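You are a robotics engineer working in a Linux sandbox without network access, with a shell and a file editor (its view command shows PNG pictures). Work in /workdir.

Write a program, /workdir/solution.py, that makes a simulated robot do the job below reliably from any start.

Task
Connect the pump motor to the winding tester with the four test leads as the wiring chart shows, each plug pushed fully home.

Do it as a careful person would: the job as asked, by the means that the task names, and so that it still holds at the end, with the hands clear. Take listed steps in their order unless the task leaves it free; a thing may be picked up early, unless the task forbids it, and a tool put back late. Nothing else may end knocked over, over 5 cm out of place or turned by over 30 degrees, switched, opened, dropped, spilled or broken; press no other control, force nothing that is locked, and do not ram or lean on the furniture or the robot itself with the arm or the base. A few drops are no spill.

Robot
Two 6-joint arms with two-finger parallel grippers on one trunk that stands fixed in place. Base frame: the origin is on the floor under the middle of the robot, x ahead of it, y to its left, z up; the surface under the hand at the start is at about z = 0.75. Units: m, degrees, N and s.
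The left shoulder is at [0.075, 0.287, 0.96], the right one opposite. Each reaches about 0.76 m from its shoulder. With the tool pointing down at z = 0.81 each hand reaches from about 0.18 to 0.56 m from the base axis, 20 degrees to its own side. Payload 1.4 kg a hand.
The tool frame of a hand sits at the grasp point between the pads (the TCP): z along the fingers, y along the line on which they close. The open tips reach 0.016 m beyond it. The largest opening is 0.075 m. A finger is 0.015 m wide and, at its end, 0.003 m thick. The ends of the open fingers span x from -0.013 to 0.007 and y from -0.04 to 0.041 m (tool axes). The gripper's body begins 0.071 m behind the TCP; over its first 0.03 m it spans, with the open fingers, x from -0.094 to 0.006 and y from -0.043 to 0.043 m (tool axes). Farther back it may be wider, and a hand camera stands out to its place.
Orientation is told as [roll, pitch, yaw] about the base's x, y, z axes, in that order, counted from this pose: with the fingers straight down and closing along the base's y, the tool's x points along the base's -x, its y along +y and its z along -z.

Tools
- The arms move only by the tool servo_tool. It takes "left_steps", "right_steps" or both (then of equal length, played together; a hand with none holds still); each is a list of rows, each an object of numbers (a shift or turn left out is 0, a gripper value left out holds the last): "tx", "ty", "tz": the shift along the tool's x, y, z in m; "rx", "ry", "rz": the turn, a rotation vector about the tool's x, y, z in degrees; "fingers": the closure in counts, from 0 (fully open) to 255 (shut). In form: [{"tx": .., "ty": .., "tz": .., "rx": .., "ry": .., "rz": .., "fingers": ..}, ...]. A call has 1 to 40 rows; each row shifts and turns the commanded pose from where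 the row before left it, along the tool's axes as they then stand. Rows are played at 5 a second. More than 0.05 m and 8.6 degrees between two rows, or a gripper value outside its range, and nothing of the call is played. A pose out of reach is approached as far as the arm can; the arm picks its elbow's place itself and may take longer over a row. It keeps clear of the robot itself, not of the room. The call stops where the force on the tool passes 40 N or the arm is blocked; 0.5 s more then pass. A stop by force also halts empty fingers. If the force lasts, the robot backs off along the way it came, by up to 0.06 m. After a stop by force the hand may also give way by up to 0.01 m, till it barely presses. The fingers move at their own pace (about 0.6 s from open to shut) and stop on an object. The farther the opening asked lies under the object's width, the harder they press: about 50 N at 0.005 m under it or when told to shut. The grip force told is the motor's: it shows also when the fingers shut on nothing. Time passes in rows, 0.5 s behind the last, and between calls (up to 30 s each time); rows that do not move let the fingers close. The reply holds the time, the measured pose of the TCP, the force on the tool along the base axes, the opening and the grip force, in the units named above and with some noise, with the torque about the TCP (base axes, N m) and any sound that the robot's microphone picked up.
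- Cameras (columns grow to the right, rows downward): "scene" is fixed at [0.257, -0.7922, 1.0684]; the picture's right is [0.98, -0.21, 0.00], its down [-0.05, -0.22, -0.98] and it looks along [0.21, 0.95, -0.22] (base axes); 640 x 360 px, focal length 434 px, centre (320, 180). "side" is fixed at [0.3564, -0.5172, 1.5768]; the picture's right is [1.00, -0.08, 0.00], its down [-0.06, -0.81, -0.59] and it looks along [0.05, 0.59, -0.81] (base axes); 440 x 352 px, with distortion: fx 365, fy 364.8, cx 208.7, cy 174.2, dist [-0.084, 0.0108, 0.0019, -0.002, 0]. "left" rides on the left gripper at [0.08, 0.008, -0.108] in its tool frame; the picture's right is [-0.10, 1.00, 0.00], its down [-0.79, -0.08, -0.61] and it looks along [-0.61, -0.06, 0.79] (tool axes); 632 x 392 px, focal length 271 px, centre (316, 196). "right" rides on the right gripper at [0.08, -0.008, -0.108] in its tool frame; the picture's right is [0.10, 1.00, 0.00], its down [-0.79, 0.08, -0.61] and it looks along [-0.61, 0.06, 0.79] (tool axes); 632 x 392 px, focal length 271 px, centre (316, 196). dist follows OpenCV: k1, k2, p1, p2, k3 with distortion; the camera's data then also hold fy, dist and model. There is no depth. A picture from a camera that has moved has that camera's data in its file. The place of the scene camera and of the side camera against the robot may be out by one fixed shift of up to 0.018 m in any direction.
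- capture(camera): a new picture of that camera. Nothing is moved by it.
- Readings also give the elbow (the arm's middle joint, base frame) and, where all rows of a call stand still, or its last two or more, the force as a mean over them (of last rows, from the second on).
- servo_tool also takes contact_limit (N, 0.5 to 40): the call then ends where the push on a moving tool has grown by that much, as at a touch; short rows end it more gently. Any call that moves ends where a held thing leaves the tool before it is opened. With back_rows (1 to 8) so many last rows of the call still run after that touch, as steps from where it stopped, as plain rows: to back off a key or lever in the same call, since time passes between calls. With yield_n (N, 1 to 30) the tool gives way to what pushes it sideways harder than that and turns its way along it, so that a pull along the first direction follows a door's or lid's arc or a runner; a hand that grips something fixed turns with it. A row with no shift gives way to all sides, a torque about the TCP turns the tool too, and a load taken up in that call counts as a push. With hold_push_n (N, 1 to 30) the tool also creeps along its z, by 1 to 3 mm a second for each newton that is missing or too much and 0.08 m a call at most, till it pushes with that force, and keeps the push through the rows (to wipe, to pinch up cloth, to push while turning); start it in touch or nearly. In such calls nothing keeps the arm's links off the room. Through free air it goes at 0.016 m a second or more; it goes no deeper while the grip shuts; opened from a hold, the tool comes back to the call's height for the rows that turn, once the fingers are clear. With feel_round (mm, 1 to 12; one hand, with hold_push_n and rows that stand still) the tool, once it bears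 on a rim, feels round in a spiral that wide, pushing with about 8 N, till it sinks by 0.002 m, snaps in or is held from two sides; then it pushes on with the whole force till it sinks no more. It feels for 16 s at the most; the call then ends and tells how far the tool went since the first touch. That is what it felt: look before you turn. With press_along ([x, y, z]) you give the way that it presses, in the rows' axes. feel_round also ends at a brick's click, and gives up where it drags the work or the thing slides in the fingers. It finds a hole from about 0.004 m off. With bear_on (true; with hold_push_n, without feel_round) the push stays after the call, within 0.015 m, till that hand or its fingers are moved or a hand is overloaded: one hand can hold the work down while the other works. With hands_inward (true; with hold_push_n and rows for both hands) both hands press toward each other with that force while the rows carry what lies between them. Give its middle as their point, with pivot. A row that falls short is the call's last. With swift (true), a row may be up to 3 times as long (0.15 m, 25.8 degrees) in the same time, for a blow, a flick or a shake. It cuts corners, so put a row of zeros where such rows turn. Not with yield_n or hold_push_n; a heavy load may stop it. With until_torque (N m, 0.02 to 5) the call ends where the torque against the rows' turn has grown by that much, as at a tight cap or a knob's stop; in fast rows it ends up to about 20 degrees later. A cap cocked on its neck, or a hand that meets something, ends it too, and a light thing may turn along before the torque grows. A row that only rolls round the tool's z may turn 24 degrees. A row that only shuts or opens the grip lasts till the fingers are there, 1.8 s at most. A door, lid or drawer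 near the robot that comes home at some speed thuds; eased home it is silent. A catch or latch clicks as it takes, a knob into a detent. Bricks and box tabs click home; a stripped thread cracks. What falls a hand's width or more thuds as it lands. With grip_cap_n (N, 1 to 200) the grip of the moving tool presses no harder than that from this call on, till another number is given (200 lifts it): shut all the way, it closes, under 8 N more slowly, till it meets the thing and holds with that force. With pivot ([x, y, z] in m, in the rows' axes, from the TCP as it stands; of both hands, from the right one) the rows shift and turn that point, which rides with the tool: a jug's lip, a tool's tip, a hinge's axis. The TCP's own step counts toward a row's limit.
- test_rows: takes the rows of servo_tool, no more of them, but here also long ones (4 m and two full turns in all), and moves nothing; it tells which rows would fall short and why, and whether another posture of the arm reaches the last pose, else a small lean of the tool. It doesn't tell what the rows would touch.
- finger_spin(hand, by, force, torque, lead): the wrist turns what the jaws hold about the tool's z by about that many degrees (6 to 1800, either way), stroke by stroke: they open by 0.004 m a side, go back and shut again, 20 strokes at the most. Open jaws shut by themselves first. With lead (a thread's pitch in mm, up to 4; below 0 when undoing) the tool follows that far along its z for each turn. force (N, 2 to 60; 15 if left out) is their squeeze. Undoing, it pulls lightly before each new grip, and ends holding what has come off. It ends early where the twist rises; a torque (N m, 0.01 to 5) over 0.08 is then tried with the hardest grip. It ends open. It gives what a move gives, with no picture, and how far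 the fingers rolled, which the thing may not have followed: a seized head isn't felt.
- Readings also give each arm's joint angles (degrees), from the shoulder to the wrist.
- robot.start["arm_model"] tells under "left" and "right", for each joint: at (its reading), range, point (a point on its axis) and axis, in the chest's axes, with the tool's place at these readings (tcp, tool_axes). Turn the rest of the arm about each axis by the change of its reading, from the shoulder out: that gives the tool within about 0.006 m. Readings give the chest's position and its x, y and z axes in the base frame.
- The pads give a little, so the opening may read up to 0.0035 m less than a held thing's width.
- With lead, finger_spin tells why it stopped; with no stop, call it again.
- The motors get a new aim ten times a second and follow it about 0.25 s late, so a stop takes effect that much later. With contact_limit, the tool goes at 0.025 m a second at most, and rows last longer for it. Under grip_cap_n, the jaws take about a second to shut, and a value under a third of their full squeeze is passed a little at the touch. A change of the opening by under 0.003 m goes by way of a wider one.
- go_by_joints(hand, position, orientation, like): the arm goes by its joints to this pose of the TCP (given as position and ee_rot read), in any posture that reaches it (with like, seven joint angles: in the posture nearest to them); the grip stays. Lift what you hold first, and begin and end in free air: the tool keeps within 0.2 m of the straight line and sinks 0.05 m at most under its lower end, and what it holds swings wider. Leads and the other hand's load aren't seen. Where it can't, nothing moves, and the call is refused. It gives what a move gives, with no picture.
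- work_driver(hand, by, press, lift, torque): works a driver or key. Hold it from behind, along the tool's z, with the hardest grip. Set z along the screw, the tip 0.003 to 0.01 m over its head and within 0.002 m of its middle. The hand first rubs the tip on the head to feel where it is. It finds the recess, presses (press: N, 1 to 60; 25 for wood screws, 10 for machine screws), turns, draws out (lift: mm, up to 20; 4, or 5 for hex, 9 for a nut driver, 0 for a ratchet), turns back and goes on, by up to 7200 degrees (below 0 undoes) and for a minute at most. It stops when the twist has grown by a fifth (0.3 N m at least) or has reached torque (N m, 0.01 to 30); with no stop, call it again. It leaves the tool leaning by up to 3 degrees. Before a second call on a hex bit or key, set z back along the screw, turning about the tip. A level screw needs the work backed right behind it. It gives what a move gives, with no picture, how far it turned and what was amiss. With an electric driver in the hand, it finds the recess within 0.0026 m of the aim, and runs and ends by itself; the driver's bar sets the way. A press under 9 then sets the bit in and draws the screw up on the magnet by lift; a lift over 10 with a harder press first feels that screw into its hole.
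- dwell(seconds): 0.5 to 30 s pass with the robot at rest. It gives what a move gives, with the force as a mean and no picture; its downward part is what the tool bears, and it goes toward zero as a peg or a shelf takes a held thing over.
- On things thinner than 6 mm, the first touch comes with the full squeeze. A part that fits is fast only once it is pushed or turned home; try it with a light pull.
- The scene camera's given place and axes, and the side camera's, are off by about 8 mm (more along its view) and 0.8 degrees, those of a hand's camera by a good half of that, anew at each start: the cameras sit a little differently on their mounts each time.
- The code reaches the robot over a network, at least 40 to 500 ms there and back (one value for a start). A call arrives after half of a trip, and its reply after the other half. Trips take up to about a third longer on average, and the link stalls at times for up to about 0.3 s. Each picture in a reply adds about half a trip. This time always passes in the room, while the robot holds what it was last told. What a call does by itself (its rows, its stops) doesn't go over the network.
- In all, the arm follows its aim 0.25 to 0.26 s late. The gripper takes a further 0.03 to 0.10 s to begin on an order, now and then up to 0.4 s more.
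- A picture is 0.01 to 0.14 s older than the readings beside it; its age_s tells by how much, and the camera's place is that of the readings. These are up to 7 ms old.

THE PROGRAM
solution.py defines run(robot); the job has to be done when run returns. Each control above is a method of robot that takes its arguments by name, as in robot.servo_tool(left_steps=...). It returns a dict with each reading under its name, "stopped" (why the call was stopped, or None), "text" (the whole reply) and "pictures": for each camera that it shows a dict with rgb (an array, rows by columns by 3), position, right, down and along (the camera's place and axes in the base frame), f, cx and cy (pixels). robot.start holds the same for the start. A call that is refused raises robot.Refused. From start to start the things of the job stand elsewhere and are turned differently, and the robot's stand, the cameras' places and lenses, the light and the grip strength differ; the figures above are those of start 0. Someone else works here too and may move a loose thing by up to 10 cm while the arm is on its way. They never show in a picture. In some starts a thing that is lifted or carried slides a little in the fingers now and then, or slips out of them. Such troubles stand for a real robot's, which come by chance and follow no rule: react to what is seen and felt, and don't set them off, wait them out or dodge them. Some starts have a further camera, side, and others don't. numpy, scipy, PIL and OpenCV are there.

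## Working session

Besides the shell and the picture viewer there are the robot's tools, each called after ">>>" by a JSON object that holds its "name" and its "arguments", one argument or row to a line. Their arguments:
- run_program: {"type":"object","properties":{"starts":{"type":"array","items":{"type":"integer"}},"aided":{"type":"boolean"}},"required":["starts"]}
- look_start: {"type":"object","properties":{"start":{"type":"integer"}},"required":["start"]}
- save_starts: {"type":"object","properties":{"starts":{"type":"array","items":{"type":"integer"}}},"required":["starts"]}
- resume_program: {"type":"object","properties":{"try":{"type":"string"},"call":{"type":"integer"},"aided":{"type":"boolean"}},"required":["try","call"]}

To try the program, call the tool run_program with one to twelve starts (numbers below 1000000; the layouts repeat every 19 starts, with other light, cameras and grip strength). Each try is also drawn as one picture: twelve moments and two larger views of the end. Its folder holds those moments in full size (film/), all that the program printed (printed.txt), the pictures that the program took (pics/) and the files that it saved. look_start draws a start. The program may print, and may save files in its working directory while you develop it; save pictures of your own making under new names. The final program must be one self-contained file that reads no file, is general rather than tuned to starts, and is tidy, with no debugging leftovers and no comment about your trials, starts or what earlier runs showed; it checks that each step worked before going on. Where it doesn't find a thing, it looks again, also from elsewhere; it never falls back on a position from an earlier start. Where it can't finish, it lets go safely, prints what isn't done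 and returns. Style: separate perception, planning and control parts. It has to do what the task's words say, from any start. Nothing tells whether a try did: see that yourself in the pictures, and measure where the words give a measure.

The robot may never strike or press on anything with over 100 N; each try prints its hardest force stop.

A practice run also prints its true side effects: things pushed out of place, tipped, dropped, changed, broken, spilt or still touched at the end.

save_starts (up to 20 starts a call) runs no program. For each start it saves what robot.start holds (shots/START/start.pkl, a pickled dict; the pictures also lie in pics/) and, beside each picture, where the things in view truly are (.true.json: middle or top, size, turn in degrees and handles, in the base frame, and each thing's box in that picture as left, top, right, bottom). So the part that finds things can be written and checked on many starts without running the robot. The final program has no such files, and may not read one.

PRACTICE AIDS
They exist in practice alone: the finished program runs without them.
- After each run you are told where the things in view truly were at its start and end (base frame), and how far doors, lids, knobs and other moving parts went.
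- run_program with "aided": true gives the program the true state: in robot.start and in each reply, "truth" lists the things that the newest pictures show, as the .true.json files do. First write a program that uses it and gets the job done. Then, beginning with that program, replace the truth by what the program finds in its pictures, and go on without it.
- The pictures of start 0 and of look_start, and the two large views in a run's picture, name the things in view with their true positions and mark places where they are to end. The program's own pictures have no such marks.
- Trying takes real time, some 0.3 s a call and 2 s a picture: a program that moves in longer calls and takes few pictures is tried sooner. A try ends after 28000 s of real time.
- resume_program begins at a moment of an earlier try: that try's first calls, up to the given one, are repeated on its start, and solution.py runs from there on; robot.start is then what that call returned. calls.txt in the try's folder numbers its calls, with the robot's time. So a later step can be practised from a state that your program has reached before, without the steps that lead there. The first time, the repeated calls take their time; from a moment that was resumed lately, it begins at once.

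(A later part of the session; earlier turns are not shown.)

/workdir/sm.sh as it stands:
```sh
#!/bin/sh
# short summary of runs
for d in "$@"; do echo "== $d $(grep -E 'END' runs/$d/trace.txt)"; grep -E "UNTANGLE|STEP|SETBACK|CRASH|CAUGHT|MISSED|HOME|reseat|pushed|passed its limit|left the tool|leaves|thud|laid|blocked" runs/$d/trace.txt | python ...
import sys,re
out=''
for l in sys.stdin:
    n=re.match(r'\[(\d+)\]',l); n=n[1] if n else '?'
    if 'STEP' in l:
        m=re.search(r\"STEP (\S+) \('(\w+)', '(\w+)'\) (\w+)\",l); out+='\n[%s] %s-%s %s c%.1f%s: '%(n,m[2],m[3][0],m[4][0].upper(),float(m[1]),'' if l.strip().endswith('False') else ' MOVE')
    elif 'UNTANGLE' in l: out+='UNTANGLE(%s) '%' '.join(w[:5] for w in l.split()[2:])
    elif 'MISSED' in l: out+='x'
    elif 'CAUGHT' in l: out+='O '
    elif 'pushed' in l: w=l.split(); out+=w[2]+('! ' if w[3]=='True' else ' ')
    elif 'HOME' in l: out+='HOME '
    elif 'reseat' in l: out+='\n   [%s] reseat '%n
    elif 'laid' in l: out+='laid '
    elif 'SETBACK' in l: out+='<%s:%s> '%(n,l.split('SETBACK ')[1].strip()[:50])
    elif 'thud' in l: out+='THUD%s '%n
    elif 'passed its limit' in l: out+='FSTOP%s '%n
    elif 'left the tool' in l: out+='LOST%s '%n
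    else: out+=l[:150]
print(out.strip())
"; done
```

```bash
cd /workdir && cat parts/plan.py
```

```text
# ======================================================================================
# Planning
# ======================================================================================

PICK_GAP, HELD_GAP, FREE_GAP, SHUT_GAP = 0.030, 0.0135, 0.024, 0.002
GRIP_BACK = 0.013
USUAL_TILT = 33.0
HOVER = 0.01

# Short spans first, so that a finished lead hardly ever hangs low over an empty socket.
ENDS = [("red", "motor"), ("red", "tester"), ("yellow", "motor"), ("yellow", "tester"),
        ("blue", "tester"), ("blue", "motor"), ("green", "tester"), ("green", "motor")]

Layout = namedtuple("Layout", "plugs cables covers")
Step = namedtuple("Step", "cost end hand plug grasp spot")


def best(cost):
    """The index of the least cost, or None if all are infinite."""
    return int(np.argmin(cost)) if np.isfinite(cost).any() else None


def shortfall(value, wanted, least):
    """A cost that grows from 0 at the wanted value to 1 at the least one and is infinite below."""
    return np.where(value < least, np.inf, np.clip((wanted - value) / (wanted - least), 0, 1) ** 2)


def combinations(*values):
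    return np.array(list(itertools.product(*values)), float).T


def hand_points(gap):
    """Points on a gripper, and spheres (x, y, z, radius) around its motor and camera."""
    points = []
    for z in (0.0165, 0.010, 0.0, -0.011, -0.022, -0.034, -0.05, -0.071):
        back, front, thickness = (np.interp(-z, -FINGER[:, 0], FINGER[:, i]) for i in (1, 2, 3))
        points += [[x, side * (gap / 2 + thickness), z, 0.0] for side in (-1, 1)
                   for x in np.linspace(back, front, 2 + int((front - back) / 0.025))]
    points += [[x, y, z, 0.0] for x in (-0.094, -0.043, 0.008) for y in (-0.05, 0, 0.05) for z in (-0.1, -0.071)]
    return np.array(points + [[-0.044, 0, -0.12, 0.036], [-0.044, 0, -0.165, 0.045], [0.087, 0, -0.117, 0.022],
                              [0.055, 0, -0.115, 0.012], [0.025, 0, -0.115, 0.012]])


def hand_spheres(gap):
    """Spheres that enclose a gripper; the first four are at its fingertips."""
    fingers = [[x, side * (gap / 2 + y), z, radius] for x, y, z, radius in (
        (-0.002, 0.002, 0.005, 0.013), (-0.012, 0.003, -0.018, 0.021), (-0.015, 0.008, -0.05, 0.028),
        (-0.06, 0.008, -0.06, 0.032)) for side in (-1, 1)]
    body = [[x, y, -0.083, 0.034] for x in (-0.068, -0.02) for y in (-0.025, 0.025)]
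    return np.vstack([fingers, body, hand_points(gap)[-5:]])


def box_distance(points, pose, low, high):
    beyond = np.abs(apply(inverse(pose), points) - np.add(low, high) / 2) - np.subtract(high, low) / 2
    return np.linalg.norm(np.maximum(beyond, 0), axis=-1) + np.minimum(beyond.max(-1), 0)


class Room:
    """What the arms have to keep clear of, and the poses that they can take in it."""

    def __init__(self, calibration):
        self.calibration = calibration
        self.plugged = set()

    def socket(self, colour, device):
        """Where a plug's face is once it is home."""
        index = SOCKETS[device].index(WIRING[colour][device])
        return apply(self.calibration.device(device), [0.0, SOCKET_Y[index], SEAT_HEIGHT[device]])

    def from_slack(self, places):
        """How far places are from the gap between the devices, where the slack of the finished leads
        hangs; it reaches about as far as 1."""
        gap = np.mean([place[:2] for place in self.calibration.places.values()], 0)
        return np.linalg.norm(places[..., :2] - gap, axis=-1) / 0.103

    def boxes(self, working_at):
        """The obstacles. The arcs of the plugged leads count too, except for a hand that works at a socket."""
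        boxes = [(np.eye(4), *STAND_BOX)]
        for name in self.calibration.places:
            boxes += [(self.calibration.device(name), *box) for box in DEVICE_BOXES[name] + [CHART_BOX]]
        sockets = np.array([self.socket(*end) for end in self.plugged if end != working_at])
        boxes += [(np.eye(4), socket - [0.008, 0.008, 0.0], socket + [0.008, 0.008, 0.05]) for socket in sockets]
        if len(sockets) and not working_at:
            boxes.append((np.eye(4), sockets.min(0) - [0.015, 0.03, 0.0], sockets.max(0) + [0.03, 0.03, 0.075]))
        return boxes

    def spheres(self, hand, q, on_hand):
        """Centres and radii for the arm and for these spheres of its hand."""
        calibration = self.calibration
        tool, joints, _ = calibration.kinematics[hand].chain(calibration.true_joints(hand, q))
        links = [joints[..., i, :] + share * (joints[..., i + 1, :] - joints[..., i, :])
                 for i in (1, 2) for share in (0.25, 0.5, 0.75, 1.0)] + [joints[..., 4, :]]
        centres = np.concatenate([apply(tool, on_hand[:, :3]), np.stack(links, -2)], -2)
        return centres + calibration.arms[hand][12:15], np.r_[on_hand[:, 3], [0.05] * 8, 0.04]

    def clearances(self, hand, q, gap, other=None, working_at=None):
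        """The arm's distance from the table, from what stands on it, and from the other arm, which is
        given by its joints and its gap."""
        centres, radii = self.spheres(hand, q, hand_points(gap))
        table = (centres[..., 2] - radii).min(-1) - TABLE
        things = np.min([(box_distance(centres, *box) - radii).min(-1) for box in self.boxes(working_at)], 0)
        if other is None:
            return table, things, np.ones_like(table)
        centres, radii = self.spheres(hand, q, hand_spheres(gap))
        others, sizes = self.spheres(OTHER[hand], other[0], hand_spheres(other[1]))
        apart = np.linalg.norm(centres[..., None, :] - others, axis=-1) - radii[:, None] - sizes
        return table, things, apart.min((-1, -2))

    def strain(self, hand, tools, gap, height=(0.0, -1.0), distance=(0.009, 0.002), other=None, working_at=None):
        """A cost for each tool pose: how near it takes the arm to its limits and to obstacles. `height` and
        `distance` are the wanted and the least clearance from the table and from what stands on it."""
        q, margin = self.calibration.joints(hand, tools)
        cost = shortfall(margin, 9.0, 2.0)
        within = np.isfinite(cost)
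        if within.any():
            table, things, arm = self.clearances(hand, q[within], gap, other, working_at)
            cost[within] += shortfall(table, *height) + shortfall(things, *distance) + shortfall(arm, 0.05, 0.025)
        return cost

    def route(self, hand, start, goal, gap, other, carrying):
        """Joint waypoints from start to goal: straight if that is clear, else by raised detours.
        What is carried stays over the table."""
        ends = np.array([start, goal])
        places = self.calibration.tool(hand, ends)[:, :3, 3]
        at_ends = np.array(self.clearances(hand, ends, gap, other)) - 0.002

        def cost(a, b):
            q = np.linspace(a, b, 3 + int(np.abs(b - a).max() / 4))
            path = self.calibration.tool(hand, q)[:, :3, 3]
            away = np.linalg.norm(path[:, None] - places, axis=-1)
            wanted = np.minimum((at_ends[:, None] + 0.25 * np.maximum(away - 0.02, 0)).min(-1), [[0.05], [0.03], [0.04]])
            lack = np.maximum(wanted - self.clearances(hand, q, gap, other), 0)
            overhang = carrying * max(min(0.33, places[:, 0].min()) - path[:, 0].min(), 0.0)
            blocked = (lack > np.maximum(0.6 * wanted, 0.002)).any()
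            return np.abs(b - a).max() + 1e4 * lack.max(1).sum() + 2e3 * overhang + 1e6 * blocked

        options = [(cost(start, goal), [goal])]
        if options[0][0] > np.abs(goal - start).max() + 20:
            back, aside, up = combinations((0, 0.06, 0.12), (0, 0.08), (0, 0.05, 0.11, 0.18))
            detours = []
            for q in (start, (start + goal) / 2, goal):
                tools = shifted(self.calibration.tool(hand, q), np.c_[-back, aside * SIDE[hand], up])
                vias, margin = self.calibration.joints(hand, tools)
                detours += [(cost(start, via), cost(via, goal), via) for via in vias[margin > 1.0]]
            options += [(out + home + 10, [via, goal]) for out, home, via in detours]
            firsts = sorted(detours, key=lambda d: d[0] + 0.05 * d[1])[:5]
            lasts = sorted(detours, key=lambda d: d[1] + 0.05 * d[0])[:5]
            options += [(a[0] + cost(a[2], b[2]) + b[1] + 20, [a[2], b[2], goal]) for a in firsts for b in lasts]
        price, waypoints = min(options, key=lambda option: option[0])
        return waypoints if price < 1e6 else None


def mirrored(hand, toward, tilt, x, y, z):
    """A pose that is told for the left hand, or its mirror image for the right one."""
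    return frame(hand_rotation(toward * SIDE[hand], tilt), [x, y * SIDE[hand], z])


def grasp_pose(plug, tilt, lean=0.0, skew=0.0):
    """The tool's pose with its open fingers on the table astride a lying plug, and the
    plug's pose in the tool's frame once they have shut."""
    toward = azimuth(plug[..., :3, 2]) + skew
    rot = hand_rotation(toward, tilt, lean)
    along = heading(toward)
    corners = PAD_END @ np.swapaxes(rot, -1, -2)
    up = -hand_rotation(toward, 0.0, lean)[..., :, 2]
    middle = plug_middle(plug)
    rise = (TABLE - corners[..., 2].min(-1) - middle[..., 2]) / up[..., 2]
    ahead = np.einsum("...ij,...j->...i", corners, along).max(-1)
    tool = frame(rot, middle + up * rise[..., None] + along * (BODY / 2 - GRIP_BACK - ahead)[..., None])
    pin = along * np.sign(np.sum(along * plug[..., :3, 2], -1, keepdims=True))
    return tool, inverse(tool) @ frame(np.stack([np.cross(up, pin), up, pin], -1), middle + pin * BODY / 2)


def hold_at(tilt):
    return grasp_pose(lying_plug([0.0, 0.0, LYING], 0.0), tilt)[1]


USUAL_HOLD = hold_at(USUAL_TILT)


def clutter(layout, but=None):
    """Places (x, y) of all that lies on the table, but for one plug."""
    on_plug = [[x, 0.0, z] for x in (-0.005, 0.005) for z in np.arange(-BODY - RELIEF, PIN, 0.003)]
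    plugs = [apply(plug, on_plug)[:, :2] for own in layout.plugs.values() for plug in own
             if but is None or np.linalg.norm(plug_middle(plug) - plug_middle(but)) > 0.01]
    return np.vstack(plugs + list(layout.cables.values()))


def crowding(plugs, places, along, across):
    """How many of the places lie within these ranges along and to either side of each lying plug."""
    offsets = places - plugs[..., None, :2, 3]
    ahead = np.sum(offsets * plugs[..., None, :2, 2], -1)
    aside = np.abs(np.sum(offsets * plugs[..., None, :2, 0], -1))
    return ((along[0] < ahead) & (ahead < along[1]) & (across[0] < aside) & (aside < across[1])).sum(-1)


def grasp_costs(room, hand, tools):
    return room.strain(hand, tools, PICK_GAP) + room.strain(hand, shifted(tools, 0.05 * Z), PICK_GAP)


def direct_grasps(room, hand, plug):
    """Grasps (tilt, lean, skew) after which the plug can be put in, with their costs."""
    tilt, lean, skew = grasps = combinations((27, 30, 33), (-10, 0, 10), (-16, -8, 0, 8, 16))
    cost = ((tilt - USUAL_TILT) / 7) ** 2 + (lean / 10) ** 2 + (skew / 14) ** 2
    cost += shortfall(37 - tilt - np.abs(lean) / 2, 2, 0) + grasp_costs(room, hand, grasp_pose(plug, *grasps)[0])
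    return cost, grasps.T


def carrying_grasps(room, hand, plug):
    """Any grasps (tilt, lean, skew) by which the plug can be moved on the table, with their costs."""
    tilt, _, skew = grasps = combinations((-30, -15, 0, 15, 30), (0,), (-15, 0, 15, 165, 180, 195))
    cost = ((tilt - 15) / 40) ** 2 + (wrap(2 * skew) / 35) ** 2
    return cost + grasp_costs(room, hand, grasp_pose(plug, *grasps)[0]), grasps.T


def upright(in_hand, face, toward):
    """The tool's pose that stands the held plug's face at this place, the fingers pointing `toward`."""
    down = in_hand[..., :3, 2]
    ahead = unit(Z - down * down[..., 2:])
    rot = turn(Z, toward) @ np.stack([ahead, np.cross(ahead, down), -down], -2)
    return frame(rot, face - np.einsum("...ij,...j->...i", rot, in_hand[..., :3, 3]))


def standoff(home):
    """The pose in front of and above a socket, from which the hand comes and to which it leaves."""
    return shifted(home, 0.045 * Z - 0.05 * unit(home[..., :3, 2] * [1, 1, 0]))


def plan_insertion(room, hand, in_hand, end):
    """The cost and the heading of the best way for this hand to put a plug in."""
    swing = np.arange(-45.0, 46.0, 5.0)
    toward = azimuth(room.calibration.device(end[1])[:3, 0]) + swing
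    home = upright(in_hand, room.socket(*end), toward)
    cost = (swing / 45) ** 2 + room.strain(hand, home, FREE_GAP, (0.03, 0.014), working_at=end)
    for tools in (shifted(home, (PIN + HOVER) * Z), standoff(home)):
        cost += room.strain(hand, tools, FREE_GAP, working_at=end)
    return cost.min(), toward[cost.argmin()]


def insertion_cost(room, hand, end):
    """The cost for this hand to put a plug in, counting in that the plug may swing a little in the fingers."""
    swung = [plan_insertion(room, hand, hold_at(USUAL_TILT + swing), end)[0] for swing in (-7, 7)]
    return plan_insertion(room, hand, USUAL_HOLD, end)[0] + min(max(swung), 8) / 2


def plan_spots(room, layout, end, plug):
    """The best places to lay a plug down so that a hand can then take it and put it in, with their costs."""
    x, y, degrees = combinations(np.arange(0.33, 0.46, 0.03), np.arange(-0.2, 0.21, 0.04), range(0, 360, 20))
    spots = lying_plug(np.c_[x, y, np.full_like(x, LYING)] + heading(degrees) * BODY / 2, degrees)
    cost = np.full(len(spots), np.inf)
    for hand in HANDS:
        taking = insertion_cost(room, hand, end)
        if np.isfinite(taking):
            ease = [room.strain(hand, grasp_pose(spots, USUAL_TILT, 0.0, skew)[0], PICK_GAP, distance=(0.03, 0.01))
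                    for skew in (-12, 12)]
            cost = np.minimum(cost, taking + 2 * np.max(ease, 0))
    colour = end[0]
    lead = np.vstack([layout.cables[colour], plug[None, :2, 3]]).mean(0)
    cost += (angle_between(spots[:, :2, 2], spots[:, :2, 3] - lead) / 90) ** 2 + shortfall(x, 0.37, 0.3)
    cost += (wrap(degrees - azimuth(plug[:3, 2])) / 120) ** 2 + 4 * np.linalg.norm(spots[:, :2, 3] - plug[:2, 3], axis=1)
    cost += 3 * shortfall(room.from_slack(plug_middle(spots)), 1.5, 1.1)
    cost += np.minimum(0.3 * crowding(spots, clutter(layout, plug), (-0.06, 0.03), (-1, 0.035)), 4)
    order = np.argsort(cost)[:120]
    return cost[order], spots[order]


def laying_costs(room, hand, in_hand, spots):
    """The cost of laying down at each spot a plug that is held in each of these ways."""
    tools = spots @ inverse(in_hand)[..., None, :, :]
    return grasp_costs(room, hand, tools.reshape(-1, 4, 4)).reshape(tools.shape[:-2])


def cheapest(steps):
    return min((step for step in steps if np.isfinite(step.cost)), key=lambda step: step.cost, default=None)


def trouble(layout, colour, plug, tried):
    """A cost for what lies where the fingers come down beside a plug, and for earlier tries at it."""
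    crowded = min(0.5 * crowding(plug, clutter(layout, plug), (-0.04, -0.006), (0.009, 0.021)), 3)
    return crowded + sum(step.end[0] == colour and np.linalg.norm((step.plug - plug)[:3, 3]) < 0.015 for step in tried)


def inserting_steps(room, layout, end, plug, tried, hands=HANDS):
    """For each hand, its best way to take a plug and put it in."""
    for hand in hands:
        cost, grasps = direct_grasps(room, hand, plug)
        again = sum(step[1:3] == (end, hand) and step.spot is None for step in tried)
        yield Step(cost.min() + insertion_cost(room, hand, end) + trouble(layout, end[0], plug, tried) + again,
                   end, hand, plug, grasps[cost.argmin()], None)


def moving_steps(room, layout, end, plug, tried):
    """For each hand, its best way to take a plug and lay it where it can be put in from."""
    spot_costs, spots = plan_spots(room, layout, end, plug)
    for hand in HANDS:
        cost, grasps = carrying_grasps(room, hand, plug)
        few = np.argsort(cost)[:6]
        if np.isfinite(cost[few[0]]):
            cost = cost[few, None] + laying_costs(room, hand, grasp_pose(plug, *grasps[few].T)[1], spots) + spot_costs
            grasp, spot = np.unravel_index(cost.argmin(), cost.shape)
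            again = sum(step[1:3] == (end, hand) and step.spot is not None for step in tried)
            yield Step(3 + cost.min() + trouble(layout, end[0], plug, tried) + 2 * again,
                       end, hand, plug, grasps[few[grasp]], spots[spot])


def plan_step(room, layout, end, tried):
    """The best next step toward one end of a lead: to put a loose plug in, or first to lay it elsewhere.
    What has been tried costs more. Returns None if no hand can grip a plug of this colour."""
    return cheapest(step for plug in layout.plugs[end[0]] for steps in (inserting_steps, moving_steps)
                    for step in steps(room, layout, end, plug, tried))


def plan_clearing(room, layout, ends, tried):
    """A step that takes a plug for one of these ends from where the slack of a finished lead will hang."""
    return cheapest(step for end in ends for plug in layout.plugs[end[0]] if room.from_slack(plug_middle(plug)) < 1
                    and sum(earlier.end[0] == end[0] for earlier in tried) < 3
                    for step in moving_steps(room, layout, end, plug, tried))


def plan_grip(room, layout, hand, colour, tried):
    """The best way for this hand to take hold of a lead, if it can be so as to put the plug in later."""
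    end, steps = (colour, "motor" if hand == "left" else "tester"), []
    for plug in layout.plugs[colour]:
        cost, grasps = carrying_grasps(room, hand, plug)
        steps.append(Step(5 + cost.min() + trouble(layout, colour, plug, tried), end, hand, plug,
                          grasps[cost.argmin()], None))
        steps += inserting_steps(room, layout, end, plug, tried, [hand])
    return cheapest(steps)


def plan_carry(room, hand, tool, place):
    """The pose at this place for which a tool has to turn least."""
    yaw, roll, pitch = combinations(range(-90, 91, 15), range(-75, 76, 15), (-30, 0, 30))
    spins = turn(X, roll) @ turn(Y, pitch) @ turn(Z, yaw)
    tools = frame(spins @ tool[:3, :3], place)
    return tools[np.argmin(Rotation.from_matrix(spins).magnitude() + room.strain(hand, tools, HELD_GAP, (0.06, 0.03)))]


def plan_view(room, hand, socket, around, other):
    """A pose from which this hand's camera sees a socket from about this direction, past the plugs and
    the other arm; None if there is none."""
    distance, swing, elevation, roll, beside = combinations(
        (0.17, 0.2, 0.24, 0.28), (-30, -15, 0, 15, 30), (26, 34, 42, 52), range(-180, 180, 20), (-24, 0, 24))
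    back = heading(around + swing) * np.cos(np.radians(elevation))[:, None] + Z * np.sin(np.radians(elevation))[:, None]
    right = unit(np.cross(back, Z))
    rot = np.stack([right, np.cross(right, back), -back], -1) @ turn(Z, roll) @ turn(Y, beside) @ turn(X, -20.0)
    target = socket + 0.015 * Z
    tools = frame(rot, target + back * distance[:, None]) @ inverse(room.calibration.mount(hand))
    cost = 12 * distance + (swing / 30) ** 2 + ((elevation - 30) / 20) ** 2 + (beside / 60) ** 2
    cost += 2 * room.strain(hand, tools, SHUT_GAP, (0.07, 0.04), (0.04, 0.022), other)
    centres, radii = room.spheres(OTHER[hand], other[0], hand_spheres(other[1])[4:])
    plugs = [room.socket(*end) + height * Z for end in room.plugged for height in (0.006, 0.018, 0.03, 0.042)]
    for centre, radius in list(zip(centres, radii - 0.008)) + [(centre, 0.008) for centre in plugs]:
        if np.linalg.norm((centre - socket)[:2]) > 0.01:
            clear = np.linalg.norm(np.cross(back, centre - target), axis=-1) - radius
            cost += 2 * np.clip(1 - clear / 0.012, 0, 1) * (back @ (centre - target) > 0)
    index = best(cost)
    return None if index is None else tools[index]


class HoleSearch:
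    """Where a hole may be, as an offset from where it is seen, given where the pin has missed it."""

    def __init__(self, toward):
        self.places = combinations(*[np.linspace(-0.005, 0.005, 41)] * 2).T
        likeliest = -0.0005 * heading(toward)[:2]
        self.chances = (1 + np.sum((self.places - likeliest) ** 2, 1) / 0.0014 ** 2) ** -2.5

    def missed(self, place):
        self.chances *= 1 - 0.85 * np.exp(-(np.linalg.norm(self.places - place, axis=1) / 0.0011) ** 4)

    def aim(self):
        return self.places[blur(self.chances.reshape(41, 41), 2.5).argmax()]
```

```bash
cd /workdir && cat parts/facts.py parts/arms.py parts/plugs.py parts/debug.py
```

```text
# ======================================================================================
# The job and the things it is done with
# ======================================================================================

TABLE = 0.75
BENCH = np.array([[0.18, -0.75], [0.62, 0.75]])  # the corners (x, y) between which loose leads are looked for
SOCKETS = {"motor": ("Z2", "PE", "U1", "U2"), "tester": ("MAIN", "AUX", "COM", "EARTH")}
SOCKET_Y = (0.06, 0.02, -0.02, -0.06)
WIRING = {"red": {"motor": "U1", "tester": "MAIN"}, "blue": {"motor": "Z2", "tester": "AUX"},
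          "yellow": {"motor": "U2", "tester": "COM"}, "green": {"motor": "PE", "tester": "EARTH"}}
HUES = {"red": (340, 375), "yellow": (36, 62), "green": (115, 168), "blue": (212, 245)}
PLATE_HEIGHT = {"motor": 0.0478, "tester": 0.054}
SEAT_HEIGHT = {"motor": 0.0005, "tester": 0.0014}

# A plug's frame lies in the middle of its body's front face, with z along the pin.
PIN, BODY, RELIEF = 0.013, 0.033, 0.010
LYING = TABLE + 0.0065

# Sections of a finger in the tool's frame: z, back x, front x, thickness.
FINGER = np.array([[0.0165, -0.003, 0.006, 0.003], [0.010, -0.013, 0.006, 0.004], [-0.013, -0.031, 0.006, 0.0065],
                   [-0.050, -0.060, 0.008, 0.022], [-0.071, -0.094, 0.008, 0.022]])
FINGERTIP = np.array([0.0058, 0.0015, 0.016])
FULL_GAP = 0.075
PAD_END = np.array([[x, y, 0.016] for x in (-0.013, 0.0065) for y in (-0.017, 0.017)])


def finger_sections(gap):
    """The corners of both fingers' sections, indexed by finger, section and corner."""
    return np.array([[[[x, side * (gap / 2 + y), z] for x in (back, front) for y in (0, thickness)]
                      for z, back, front, thickness in FINGER] for side in (-1, 1)])


def hand_hulls(gap):
    """Convex pieces of a gripper in the tool's frame."""
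    pieces = [finger[part].reshape(-1, 3) for finger in finger_sections(gap) for part in (np.s_[:3], np.s_[2:])]
    return pieces + [box_corners((-0.094, -0.05, -0.10), (0.008, 0.05, -0.062))]


# Boxes (low and high corner) in the frame of each device's plate, and in the base frame.
DEVICE_BOXES = {
    "motor": [((-0.041, -0.09, -0.1), (0.024, 0.09, 0.0)), ((-0.068, -0.112, -0.1), (0.1, 0.112, -0.041)),
              ((0.026, -0.105, -0.1), (0.095, 0.1, 0.03))],
    "tester": [((-0.046, -0.096, -0.1), (0.068, 0.096, 0.0)), ((-0.04, -0.115, -0.1), (0.06, 0.115, -0.047)),
               ((0.028, -0.096, -0.1), (0.068, 0.096, 0.038))]}
CHART_BOX = ((0.1, -1.0, -0.1), (1.0, 1.0, 0.4))
STAND_BOX = ((-0.3, -0.5, 0.0), (0.165, 0.5, 0.865))


# ======================================================================================
# Control
# ======================================================================================

class Setback(Exception):
    """A step did not work; the job goes on from a fresh look."""


def reported_pose(reading, hand):
    rot = Rotation.from_euler("xyz", reading[hand + "_ee_rot"], degrees=True).as_matrix()
    return frame(rot @ np.diag([-1.0, 1.0, -1.0]), reading[hand + "_position"])


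def closure(gap):
    return float(np.clip(round(255 * (1 - gap / FULL_GAP)), 0, 255))


class Arms:
    """Moves the hands to calibrated poses and takes their cameras' pictures.

    Rows are relative, so a move that is reckoned from the measured pose makes up for what the soft
    joints have left short. A hand that bears on something is reckoned from its aim instead."""

    YIELD = np.array([0.18, 0.18, 0.18, 4.2, 4.2, 4.2])  # degrees for each N m on a joint
    FLEX = np.array([0.00015, 0.0, 0.00045])  # from a tool's reading to its place, for each N that it presses down

    def __init__(self, robot):
        self.robot, self.reading = robot, robot.start
        chest = np.array(robot.start["chest position"])
        self.kinematics = {hand: Kinematics(robot.start["arm_model"][hand], chest, SIDE[hand]) for hand in HANDS}
        mounts = {hand: inverse(reported_pose(robot.start, hand)) @ camera_pose(robot.start["pictures"][hand])
                  for hand in HANDS}
        self.calibration = Calibration(self.kinematics, mounts)
        self.room = Room(self.calibration)
        self.aims = {}
        self.snaps = 0

    def joints(self, hand):
        return self.kinematics[hand].solve(reported_pose(self.reading, hand))[0]

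    def tool(self, hand):
        return self.calibration.tool(hand, self.joints(hand))

    def gap(self, hand):
        return float(self.reading[hand + "_finger_gap"])

    def state(self, hand):
        return self.joints(hand), self.gap(hand)

    def play(self, rows, **options):
        """Plays rows for one or both hands; tells whether they ran to their end."""
        count = max(map(len, rows.values()))
        for first in range(0, count, 40):
            steps = {hand + "_steps": (own + [{"tx": 0.0}] * count)[first:min(first + 40, count)]
                     for hand, own in rows.items()}
            self.reading = self.robot.servo_tool(**steps, **options)
            self.snaps += "snap" in str(self.reading.get("heard"))
            if self.reading["stopped"]:
                self.aims.clear()
                return False
        return True

    def follow(self, paths, gap=None, bearing=False, **options):
        """Leads hands through joint readings, the fingers going to `gap`; tells whether nothing stopped them."""
        rows = {}
        for hand, path in paths.items():
            start = [self.joints(hand)]
            if hand in self.aims:
                aim = self.aims.pop(hand)
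                start = np.linspace(aim, path[0], 2 + int(np.abs(path[0] - aim).max() / 3))[:-1]
            poses = self.kinematics[hand].forward(np.vstack([start, path]))
            steps = untwist(inverse(poses[:-1]) @ poses[1:]) * np.r_[[1.0] * 3, [180 / np.pi] * 3]
            rows[hand] = [dict(zip(("tx", "ty", "tz", "rx", "ry", "rz"), map(float, step.round(7)))) for step in steps]
            if gap is not None:
                rows[hand][0]["fingers"] = closure(gap)
            if bearing:
                self.aims[hand] = path[-1]
        return self.play(rows, **options)

    def line(self, hand, goal, step=0.02, **options):
        """Moves the tool straight to a pose; tells whether nothing stopped it."""
        path, margin = self.calibration.joints(hand, straight_line(self.tool(hand), goal, step, 6.0))
        if margin.min() < -3.0:
            raise Setback("a pose is out of reach")
        return self.follow({hand: path}, **options)

    def nudge(self, hand, shift):
        """Shifts the tool straight, as far as the arm can."""
        tool = self.tool(hand)
        path, margin = self.calibration.joints(hand, straight_line(tool, shifted(tool, shift), 0.015))
        path = path[np.minimum.accumulate(margin) > -3.0]
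        return len(path) > 0 and self.follow({hand: path})

    def settle(self, hand, goal, within=np.inf):
        """Moves straight to a pose in free air, then sideways until the tool is `within` this of it."""
        moved = self.line(hand, goal)
        for _ in range(2):
            short = (goal - self.tool(hand))[:3, 3] * [1, 1, 0]
            if moved and np.linalg.norm(short) > within:
                moved = self.nudge(hand, short)
        if not moved:
            raise Setback("the hand was stopped")

    def lower(self, hand, goal, beyond):
        """Feels its way down to a pose and so far beyond, and tells how far over that pose the hand has
        stayed. The joints' friction can feel like a touch, so a stop that comes early is tried again."""
        for _ in range(3):
            before = self.tool(hand)[2, 3]
            arrived = self.line(hand, shifted(goal, -beyond * Z), 0.005, bearing=True, contact_limit=14)
            height = self.tool(hand)[2, 3]
            if arrived or height < goal[2, 3] - 0.001 or height > before - 0.001:
                break
        return height - goal[2, 3]

    def push(self, hand, tool, point, force):
        """Presses straight down with a point of the tool while it stays in this pose: each joint is aimed
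        as far beyond its place as it yields to that force. Tells whether nothing stopped the hand."""
        q = self.calibration.joints(hand, tool)[0]
        reported, points, axes = self.kinematics[hand].chain(q)
        torques = np.cross(axes, apply(reported, point) - points) @ (-force * Z)
        self.aims.setdefault(hand, self.joints(hand))
        return self.follow({hand: [q + self.YIELD * torques] * 3}, bearing=True)

    def way(self, hand, goal, step, carrying):
        """Joint readings along a clear route to a pose."""
        target, margin = self.calibration.joints(hand, goal)
        waypoints = margin > -2 and self.room.route(hand, self.joints(hand), target, self.gap(hand),
                                                    self.state(OTHER[hand]), carrying)
        if not waypoints:
            raise Setback("there is no clear way")
        path = []
        for a, b in zip([self.joints(hand)] + waypoints, waypoints):
            poses = self.kinematics[hand].forward(np.linspace(a, b, 21))
            speed = 20 * untwist(inverse(poses[:-1]) @ poses[1:])
            count = max(np.linalg.norm(speed[:, :3], axis=1).max() / step,
                        np.linalg.norm(speed[:, 3:], axis=1).max() / np.radians(min(8.0, 260 * step)))
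            path += list(np.linspace(a, b, 2 + int(count))[1:])
        return path

    def travel(self, goals, gap=None, carrying=False):
        """Moves one or both hands to poses along clear routes, opening the fingers to `gap`."""
        paths = {hand: self.way(hand, goal, 0.025 if carrying else 0.04, carrying) for hand, goal in goals.items()
                 if np.abs(self.tool(hand) - goal)[:3, 3].max() > 0.01 or np.abs(self.tool(hand) - goal).max() > 0.06
                 or gap is not None and abs(self.gap(hand) - gap) > 0.003}
        if paths and not self.follow(paths, gap):
            raise Setback("the hand was stopped on its way")
        if any(np.linalg.norm((self.tool(hand) - goal)[:3, 3]) > 0.02 for hand, goal in goals.items()):
            raise Setback("the hand fell short")

    def grip(self, hand, gap):
        for _ in range(2):
            if self.play({hand: [{"fingers": closure(gap)}]}):
                break

    def held_width(self, hand):
        """The width of what is between the shut fingers."""
        if self.reading[hand + "_finger_force"] < 15:
            self.grip(hand, 0.0)
        return self.gap(hand)

    def look(self, hand):
        data = self.robot.capture(camera=hand)["pictures"][hand]
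        picture = Picture(data, self.tool(hand) @ self.calibration.mount(hand))
        picture.cover([apply(self.tool(hand), hull) for hull in hand_hulls(self.gap(hand))], 3)
        picture.cover([apply(self.tool(OTHER[hand]), hull) for hull in hand_hulls(self.gap(OTHER[hand]))], 4)
        return picture


def prism(radius, sides, front, back):
    ring = heading(np.arange(sides) * 360.0 / sides) * radius
    return np.vstack([ring + Z * front, ring + Z * back])


PLUG_HULLS = [prism(0.0075, 6, 0.0, -BODY), prism(0.004, 8, -BODY, -BODY - RELIEF)]

# How far a plug may be from a guess, along and about its axes through a pivot behind its face;
# how much of its length is matched; and the largest miss that counts at first.
Freedom = namedtuple("Freedom", "spread pivot length gate")
LOOSE = Freedom([0.01, 0.0015, 0.01, 0.04, 0.3, 0.15], BODY / 2, BODY + RELIEF, 0.008)
HELD = Freedom([0.001, 0.003, 0.003, 0.02, 0.015, 0.02], 0.026, 0.018, 0.003)
STANDING = Freedom([0.0008, 0.0008, 0.006, 0.05, 0.05, 0.3], BODY / 2, BODY + RELIEF, 0.006)


def lying_plug(face, degrees):
    """The pose of a plug that lies on one of its flats with its pin pointing this way; its y is up."""
    along = heading(degrees)
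    return frame(np.stack([np.cross(Z, along), Z + 0 * along, along], -1), face)


def standing_plug(face, toward):
    """The pose of a plug with its pin down, as fingers that point `toward` hold it."""
    return frame(np.array([np.cross(heading(toward), Z), -heading(toward), -Z]).T, face)


def between_fingers(in_hand):
    """A plug's pose in the tool's frame, rolled about its pin so that its x lies the way the fingers close."""
    pin = in_hand[:3, 2]
    up = unit(np.cross(pin, Y * np.sign(in_hand[1, 0])))
    return frame(np.stack([np.cross(up, pin), up, pin], -1), in_hand[:3, 3])


def is_plug(width):
    """Whether fingers that stand this far apart hold a plug's body."""
    return 0.0105 < width < 0.0168


def plug_middle(plug):
    return plug[..., :3, 3] - plug[..., :3, 2] * BODY / 2


class Outline:
    """The edge of one colour in a picture, around the first `length` of a plug that is expected there.
    Parts as thin as a cable are left out."""

    def __init__(self, picture, colour, plug, length=BODY + RELIEF):
        glare = picture.tints[colour] & picture.silhouette([apply(plug, prism(0.005, 8, -0.004, -BODY))])
        self.picture, self.mask = picture, picture.masks[colour] | glare
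        self.scale = picture.pixels_per_metre(plug_middle(plug))
        self.unknown = ~picture.free | grow(np.any([m for c, m in picture.masks.items() if c != colour], 0), 2)
        self.unknown[[0, -1]] = self.unknown[:, [0, -1]] = True
        core = ~grow(~(self.mask | self.unknown), 0.003 * self.scale)
        self.thick = self.mask & grow(core, 0.0042 * self.scale)
        near = self.thick & picture.silhouette([apply(plug, prism(0.02, 8, 0.012, -BODY - RELIEF))])
        slope = -np.dstack(np.gradient(blur(self.mask.astype(np.float32), 1.5))[::-1])
        points, normals, cut = [], [], []
        for du, dv in ((1, 0), (-1, 0), (0, 1), (0, -1)):
            v, u = np.nonzero((near & ~np.roll(self.mask, (-dv, -du), (0, 1)))[1:-1, 1:-1])
            v, u = v + 1, u + 1
            points.append(np.c_[u + du / 2, v + dv / 2])
            normals.append(slope[v, u] + slope[v + dv, u + du] + [1e-3 * du, 1e-3 * dv])
            cut.append(self.unknown[v + dv, u + du])
        face, rear = picture.project(apply(plug, [0 * Z, -length * Z]))
        front = (np.vstack(points) - rear) @ (face - rear) > 0
        self.points, self.normals = np.vstack(points)[front], unit(np.vstack(normals))[front]
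        self.cut = np.concatenate(cut)[front]

    def misses(self, plug, swell, shift):
        """How far (m) each edge point lies outside the plug's silhouette, which is swollen and shifted by
        so many pixels. Where something may hide the rest of the plug, lying inside is no miss."""
        distances = []
        for hull in PLUG_HULLS:
            pixels = self.picture.project(apply(plug, hull)) + shift
            corners = pixels[cv2.convexHull(pixels.astype(np.float32), returnPoints=False)[:, 0]]
            edges = np.roll(corners, -1, 0) - corners
            outward = unit(edges[:, ::-1] * [1, -1] + 1e-9)
            beyond = self.points @ outward.T - np.sum(corners * outward, 1)
            facing = (self.normals @ outward.T > -0.5) | self.cut[:, None]
            distances.append(np.where(facing, beyond, -1e3).max(1))
        miss = (np.min(distances, 0) - swell) / self.scale
        return np.where(self.cut, np.maximum(miss, 0), miss)

    def agreement(self, plug):
        """The visible share of the plug's body, and how well the colour fills it and no more (at best 1)."""
        body = self.picture.silhouette([apply(plug, prism(0.0066, 12, -0.0005, -BODY))])
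        whole = 2 * 0.0066 * BODY * self.scale ** 2
        inside = body & (self.mask | ~self.unknown)
        around = self.picture.silhouette([apply(plug, prism(0.012, 12, 0.005, -BODY + 0.004))])
        around &= ~grow(self.picture.silhouette([apply(plug, PLUG_HULLS[0])]), 1 + 0.001 * self.scale) & ~self.unknown
        fill = (self.mask & inside).sum() / max(inside.sum(), 1)
        spill = (self.thick & around).sum() / max(around.sum(), 1)
        return inside.sum() / max(body.sum(), 0.4 * whole), fill - spill


def fit_plug(pictures, colour, guess, freedom):
    """Fits the plug's silhouette to its colour in the pictures, each of which may be a little out.
    Returns its pose and the agreement with each picture."""
    outlines = [Outline(picture, colour, guess, freedom.length) for picture in pictures]
    spread = np.concatenate([freedom.spread] + [[0.5, 0.0004 * o.scale, 0.0004 * o.scale] for o in outlines])
    pivot = frame(np.eye(3), -freedom.pivot * Z)

    def pose(x):
        return guess @ pivot @ twist(x[:6]) @ inverse(pivot)

    def misses(x):
        found = np.concatenate([outline.misses(pose(x), own[0], own[1:])
                                for outline, own in zip(outlines, x[6:].reshape(-1, 3))])
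        return np.r_[x / spread, found / 0.0012], np.r_[np.ones(len(x)), 1 / (1 + (found / gate) ** 2) ** 2]

    x = np.zeros(len(spread))
    for gate in np.geomspace(freedom.gate, 0.001, 4):
        x = robust_fit(misses, x, np.r_[[1e-5] * 3, [1e-3] * 3, [0.01] * 3 * len(outlines)], rounds=3)
    return pose(x), np.array([outline.agreement(pose(x)) for outline in outlines])


def fit_held_plug(pictures, colour, guess, width):
    """Fits a plug that is gripped over its flats or over its corners."""
    return fit_plug(pictures, colour, guess @ frame(turn(Z, 30.0 if width < 0.0129 else 0.0), 0 * Z), HELD)


def on_bench(places):
    return ((BENCH[0] < places) & (places < BENCH[1])).all(-1)


def find_plugs(picture, colour, low, high):
    """The plugs of this colour that lie on the table between two corners (x, y), each with a score."""
    cell = 0.0015
    x, y = np.meshgrid(np.arange(low[0], high[0], cell), np.arange(low[1], high[1], cell), indexing="ij")
    table = np.dstack([x, y, np.full_like(x, LYING)])
    mask = picture.sample(picture.masks[colour], table)
    metal = picture.sample((picture.saturation < 0.45) & picture.free, table)
    thick = np.argwhere(ndimage.distance_transform_edt(mask > 0.5) * cell > 0.0052)[:4000]
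    turns = np.arange(0, 360, 10)

    def mean(image, along, across):
        offsets = np.array([[a, b, 0.0] for a in along for b in across]) / cell
        at = thick[:, None, None] + np.einsum("tij,nj->tni", turn(Z, turns), offsets)[..., :2]
        return ndimage.map_coordinates(image, np.moveaxis(at, -1, 0), order=0).mean(-1)

    score = (mean(mask, (-0.014, -0.007, 0.007, 0.014), (-0.0045, 0.0045))
             - 0.7 * mean(mask, (0.022, 0.027), (-0.004, 0, 0.004))
             - 0.5 * mean(mask, (-0.023, -0.01, 0.01), (-0.012, 0.012))
             + 0.3 * mean(mask, (-0.021, -0.025, -0.03), (0,))
             + 0.3 * mean(metal, (0.021, 0.024, 0.027), (0,)))
    found = []
    while score.size and score.max() > 0.85:
        i, t = np.unravel_index(score.argmax(), score.shape)
        guess = lying_plug(table[tuple(thick[i])] + heading(turns[t]) * BODY / 2, turns[t])
        plug, [(visible, agreement)] = fit_plug([picture], colour, guess, LOOSE)
        if visible > 0.6 and agreement > 0.75:
            found.append((plug, visible * agreement * score[i, t]))
        offset = (thick - thick[i]) * cell @ turn(Z, turns[t])[:2, :2]
        score[(np.abs(offset) < [0.026, 0.011]).all(1)] = 0
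    return found


def find_cables(picture, colour, plugs):
    """Places (x, y) on the table that show this colour, apart from these plugs."""
    hidden = grow(picture.silhouette([apply(plug, hull) for plug in plugs for hull in PLUG_HULLS]), 2)
    places = picture.on_level(np.argwhere(picture.masks[colour] & ~hidden)[:, ::-1], TABLE + 0.003)[:, :2]
    return np.unique(np.round(places[on_bench(places)] / 0.003), axis=0) * 0.003


def find_covers(picture):
    """Pairs of colours of which the second passes over the first, cutting its picture in two."""
    pieces = {}
    for colour, mask in picture.masks.items():
        labels = ndimage.label(mask, np.ones((3, 3)))[0]
        pieces[colour] = labels * (np.bincount(labels.ravel())[labels] >= 25)
    covers = set()
    for under, over in itertools.permutations(pieces, 2):
        meeting = pieces[under] * grow(pieces[over] > 0, 4)
        spots, count = ndimage.label(grow(meeting > 0, 12))
        for spot in range(1, count + 1):
            inside = (spots == spot) & (meeting > 0)
            place = picture.on_level(np.argwhere(inside).mean(0)[::-1], TABLE)
            if np.ptp(meeting[inside]) and on_bench(place[:2]) and picture.pixels_per_metre(place) > 650:
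                covers.add((under, over))
    return covers


import pickle, time, traceback
np.set_printoptions(precision=4, suppress=True, linewidth=220)
DBG = {"n": 0, "log": None, "calls": [], "img": 0, "t0": time.time()}


def trace(*a):
    if DBG["log"] is None: DBG["log"] = open("trace.txt", "w")
    print("[%d]" % DBG["n"], *[np.round(v, 4) if isinstance(v, float) else str(v).replace("\n", "") for v in a], file=DBG["log"], flush=True)


def overlay(pictures, plug):
    ims = []
    for p in pictures:
        c = np.clip(p.project(plug_middle(plug)), [70, 70], p.size - 70).astype(int)
        im = p.rgb.copy(); im[~p.free] = im[~p.free] * 0.85 + [25, 0, 25]
        im = cv2.resize(im[c[1] - 70:c[1] + 70, c[0] - 70:c[0] + 70], None, fx=3, fy=3, interpolation=cv2.INTER_CUBIC)
        for hull in PLUG_HULLS[:2] + [prism(0.002, 8, PIN, 0)]:
            uv = (p.project(apply(plug, hull)) - c + 70) * 3 + 1
            cv2.polylines(im, [cv2.convexHull(np.int32(uv * 8))], True, (255, 0, 255), 1, cv2.LINE_8, 3)
        ims.append(im)
    DBG["img"] += 1
    cv2.imwrite("ov_%03d_%d.jpg" % (DBG["n"], DBG["img"]), np.clip(np.hstack(ims)[..., ::-1], 0, 255).astype(np.uint8))


def debug_locate(job):
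    try: job.locate()
    except Setback as s: trace("locate failed", s)


class Spy:
    def __init__(s, robot):
        s.robot = robot; s.start = robot.start; s.Refused = robot.Refused
        DBG["calls"].append(("start", {}, {k: v for k, v in robot.start.items()}))

    def __getattr__(s, name):
        def call(**k):
            r = getattr(s.robot, name)(**k); DBG["n"] += 1
            DBG["calls"].append((name, k, {a: ({c: {x: y for x, y in p.items() if x != "rgb"} for c, p in v.items()} if a == "pictures" else v) for a, v in r.items()}))
            if name == "servo_tool":
                hs = [h for h in HANDS if h + "_steps" in k]
                extra = [l for l in r["text"].split("\n") if not l.startswith(("left", "right", "chest", "clock", "stopped"))]
                trace("  servo", hs, len(k[hs[0] + "_steps"]), {a: b for a, b in k.items() if "steps" not in a and a != "press_along"} or "", "t", r["clock"], [(r[h + "_position"], r[h + "_wrist_force"], r[h + "_finger_gap"]) for h in hs], (r["stopped"] or "")[:100], extra or "")
            elif "truth" in r:
                now = {(t["name"][0], tuple(t["centre"]), t["yaw"], t["tilt"]) for t in r["truth"] if t["name"].endswith("plug")}
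                trace("  capture", k["camera"], sorted(now - DBG.setdefault("seen", set()))); DBG["seen"] |= now
            else:
                trace("  " + name, k)
            return r
        return call


plain_run = run


def run(robot):
    robot = Spy(robot)
    try:
        plain_run(robot)
    except Exception:
        trace("CRASH", traceback.format_exc()); print("CRASH")
    finally:
        trace("END", time.time() - DBG["t0"], time.process_time())
        pickle.dump(DBG["calls"], open("calls.pkl", "wb"))
```

```bash
cd /workdir && ./sm.sh 016_start124 016_start131 016_start138 016_start139 016_start140
```

```text
== 016_start124 [336] END 1500.5278 111.049
[23] red-m L c0.4: 11 O 17! HOME 
[59] red-t L c3.0: 11 O 17! HOME 
[94] yellow-m L c0.0: 11 O 17! HOME UNTANGLE(blue green right 0.326 10.00) 
[127] green-t R c0.3: 
[137] blue-m L c10.0: laid <151:the plug sits badly in the fingers> laid 
[160] blue-t R c0.5: 11 x11 O 17! HOME 
[203] blue-m L c1.0: 11 O 17! HOME 
[238] green-t R c1.0: 11 x11 O 17! HOME 
[284] green-m R c1.5: 11 O 17! HOME
== 016_start131 [537] END 2316.9115 125.7318
UNTANGLE(red yello left 0.895 8.098) 
[23] yellow-m L c0.9: 
[34] red-t R c8.1: laid <50:the plug sits badly in the fingers> laid UNTANGLE(red green right 1.306 1.921) 
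[58] green-t R c1.3: 
[68] red-m L c0.6: laid 11 O 17! HOME 
[108] red-t L c2.5: <126:the plug has slid in the fingers> laid 
[135] red-t L c1.0: 11 x11 O 17! HOME 
[180] yellow-m L c1.0: 11 O 17! HOME 
[216] yellow-t L c5.1 MOVE: laid 
[232] yellow-t R c0.1: 11 x11 x11 O 17! HOME 
[289] blue-t R c0.7: 11 O 17 23! HOME 
[324] blue-m R c2.6: 11 O 17! HOME 
[359] green-t R c4.0: <373:the plug has slid in the fingers> laid 
[382] green-t R c2.4: 11 O 17! HOME 
[417] green-m R c0.4: 11 O 17 23 28 <450:the plug has not snapped home> 
   [456] reseat 11 17 23 FSTOP464 28 <471:the plug is not home> 
   [477] reseat 11 17 23 28 <493:the plug is not home> 
   [499] reseat 11 17 23 28 <515:the plug is not home>
== 016_start138 [605] END 2324.8117 151.3981
UNTANGLE(red yello left 0.083 8.562) 
[23] yellow-m L c0.1: 
[33] red-t R c6.6: laid <47:the plug sits badly in the fingers> laid UNTANGLE(red blue right 3.0 3.270) 
[56] blue-t R c3.0: 
[67] red-m L c9.3: <68:the hand fell short> laid UNTANGLE(red blue right 4.0 4.269) 
[77] blue-t R c4.0: 
[88] red-m L c10.3: <89:the hand fell short> laid 
[98] red-m L c5.3: 11 x11 O 17 23 [133]   servo ['left'] 3  t 226.4 [([0.5428, 0.2331, 0.8107], [-8.0, 0.6, 8.1], 0.0137)] stopped in row 3 (left hand): the arm was blocked; the comman28! HOME 
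[145] red-t L c5.5: 11 O 17! HOME 
[182] yellow-m L c1.0: 11 O 17! HOME 
[217] yellow-t L c0.0: 11 O 17! HOME UNTANGLE(blue green right 4.198 8.066) 
[253] green-t R c4.2: <262:the grip is not on the plug> UNTANGLE(blue green right 5.361 7.21) 
[267] green-t R c5.4: <274:the grip is not on the plug> <275:the hand fell short> 
[279] blue-t R c5.6 MOVE: laid 
[294] blue-m L c4.6 MOVE: laid 
[310] blue-m L c0.0: 11 O 17! HOME 
[346] blue-t L c8.0 MOVE: laid 
[363] blue-t L c0.0: 11 O 17 23 28! HOME 
[402] green-t L c4.3: <405:the plug is not where it was> 
[412] green-m L c5.3: <415:the plug is not where it was> 
[422] green-m L c7.7: <425:the plug is not where it was> 
[429] green-m L c9.5 MOVE: <432:the plug is not where it was> 
[439] green-t L c9.3: <442:the plug is not where it was> 
[446] green-t R c11.3: <449:the plug is not where it was> 
[453] green-t L c12.4 MOVE: <456:the plug is not where it was> 
[466] green-m R c14.0 MOVE: <469:the plug is not where it was> 
[476] green-m L c14.3: <479:the plug is not where it was> 
[489] green-m L c17.1: <492:the plug is not where it was> 
[499] green-t R c17.0 MOVE: <502:the plug is not where it was> 
[509] green-t L c18.1: <512:the plug is not where it was> 
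[519] green-t R c19.3: <526:a finger came down on something> 
[530] green-m L c21.5 MOVE: <533:the plug is not where it was> 
[537] green-m R c23.0 MOVE: <540:the plug is not where it was> 
[547] green-m L c24.1: <550:the plug is not where it was> 
[557] green-t L c22.2: <560:the plug is not where it was> 
[567] green-t L c25.4 MOVE: <570:the plug is not where it was> 
[577] green-t R c26.3: <584:a finger came down on something> 
[591] green-m L c28.6: <594:the plug is not where it was> 
[601] green-m L c30.5 MOVE: <604:the plug is not where it was>
== 016_start139 [416] END 1996.7101 108.8521
UNTANGLE(red yello left 0.392 1.093) 
[23] yellow-m L c0.4: 
[34] red-t R c1.9: laid 11 O 17 23! HOME 
[77] red-m L c0.5: 11 x11 O 17! HOME 
[123] yellow-m L c1.0: 11 O 17! HOME 
[156] yellow-t L c4.0: <159:the plug has been moved> 
[163] yellow-t L c5.9: <166:the plug has been moved> 
[170] yellow-t L c6.0 MOVE: laid 
[187] blue-t R c0.0: 11 O 17! HOME 
[220] blue-m R c0.0: 11 x11 x11 O 17! HOME 
[274] green-t R c0.0: 11 O 17! HOME 
[309] green-m R c1.4: 11 O 17! HOME 
[344] yellow-t L c5.6: 11 x11 O 17 23 28 <388:the plug has not snapped home> 
   [394] reseat 11 17 FSTOP401 23! HOME
== 016_start140 [530] END 2056.0738 129.9633
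[23] green-t L c4.7 MOVE: laid 
[39] red-m L c0.4: LOST60 11 <63:the plug has slipped out> 
   [69] reseat <69:the plug is out of its socket> 
[74] red-m L c3.5: 11 x11 O 17 23! HOME 
[122] yellow-m L c0.0: 11 O 17! HOME 
[158] yellow-t L c1.3: 11 O 17! HOME 
[193] blue-t R c0.0: 11 O 17! HOME 
[228] blue-m R c4.5 MOVE: laid 
[243] blue-m L c0.3: 11 x11 x11 O 17 23 FSTOP286 28! HOME 
[298] green-t R c0.5: 11 x<325:the plug has slid in the fingers> laid 
[334] green-t R c1.0: <337:the plug is not where it was> 
[341] green-m L c3.8 MOVE: laid 
[356] green-m L c1.2: 11 x11 x11 x11 x11 x11 x11 x11 O 17! HOME 
[464] green-t R c3.7 MOVE: laid 
[480] green-t L c1.4: 11 O 17! HOME
```

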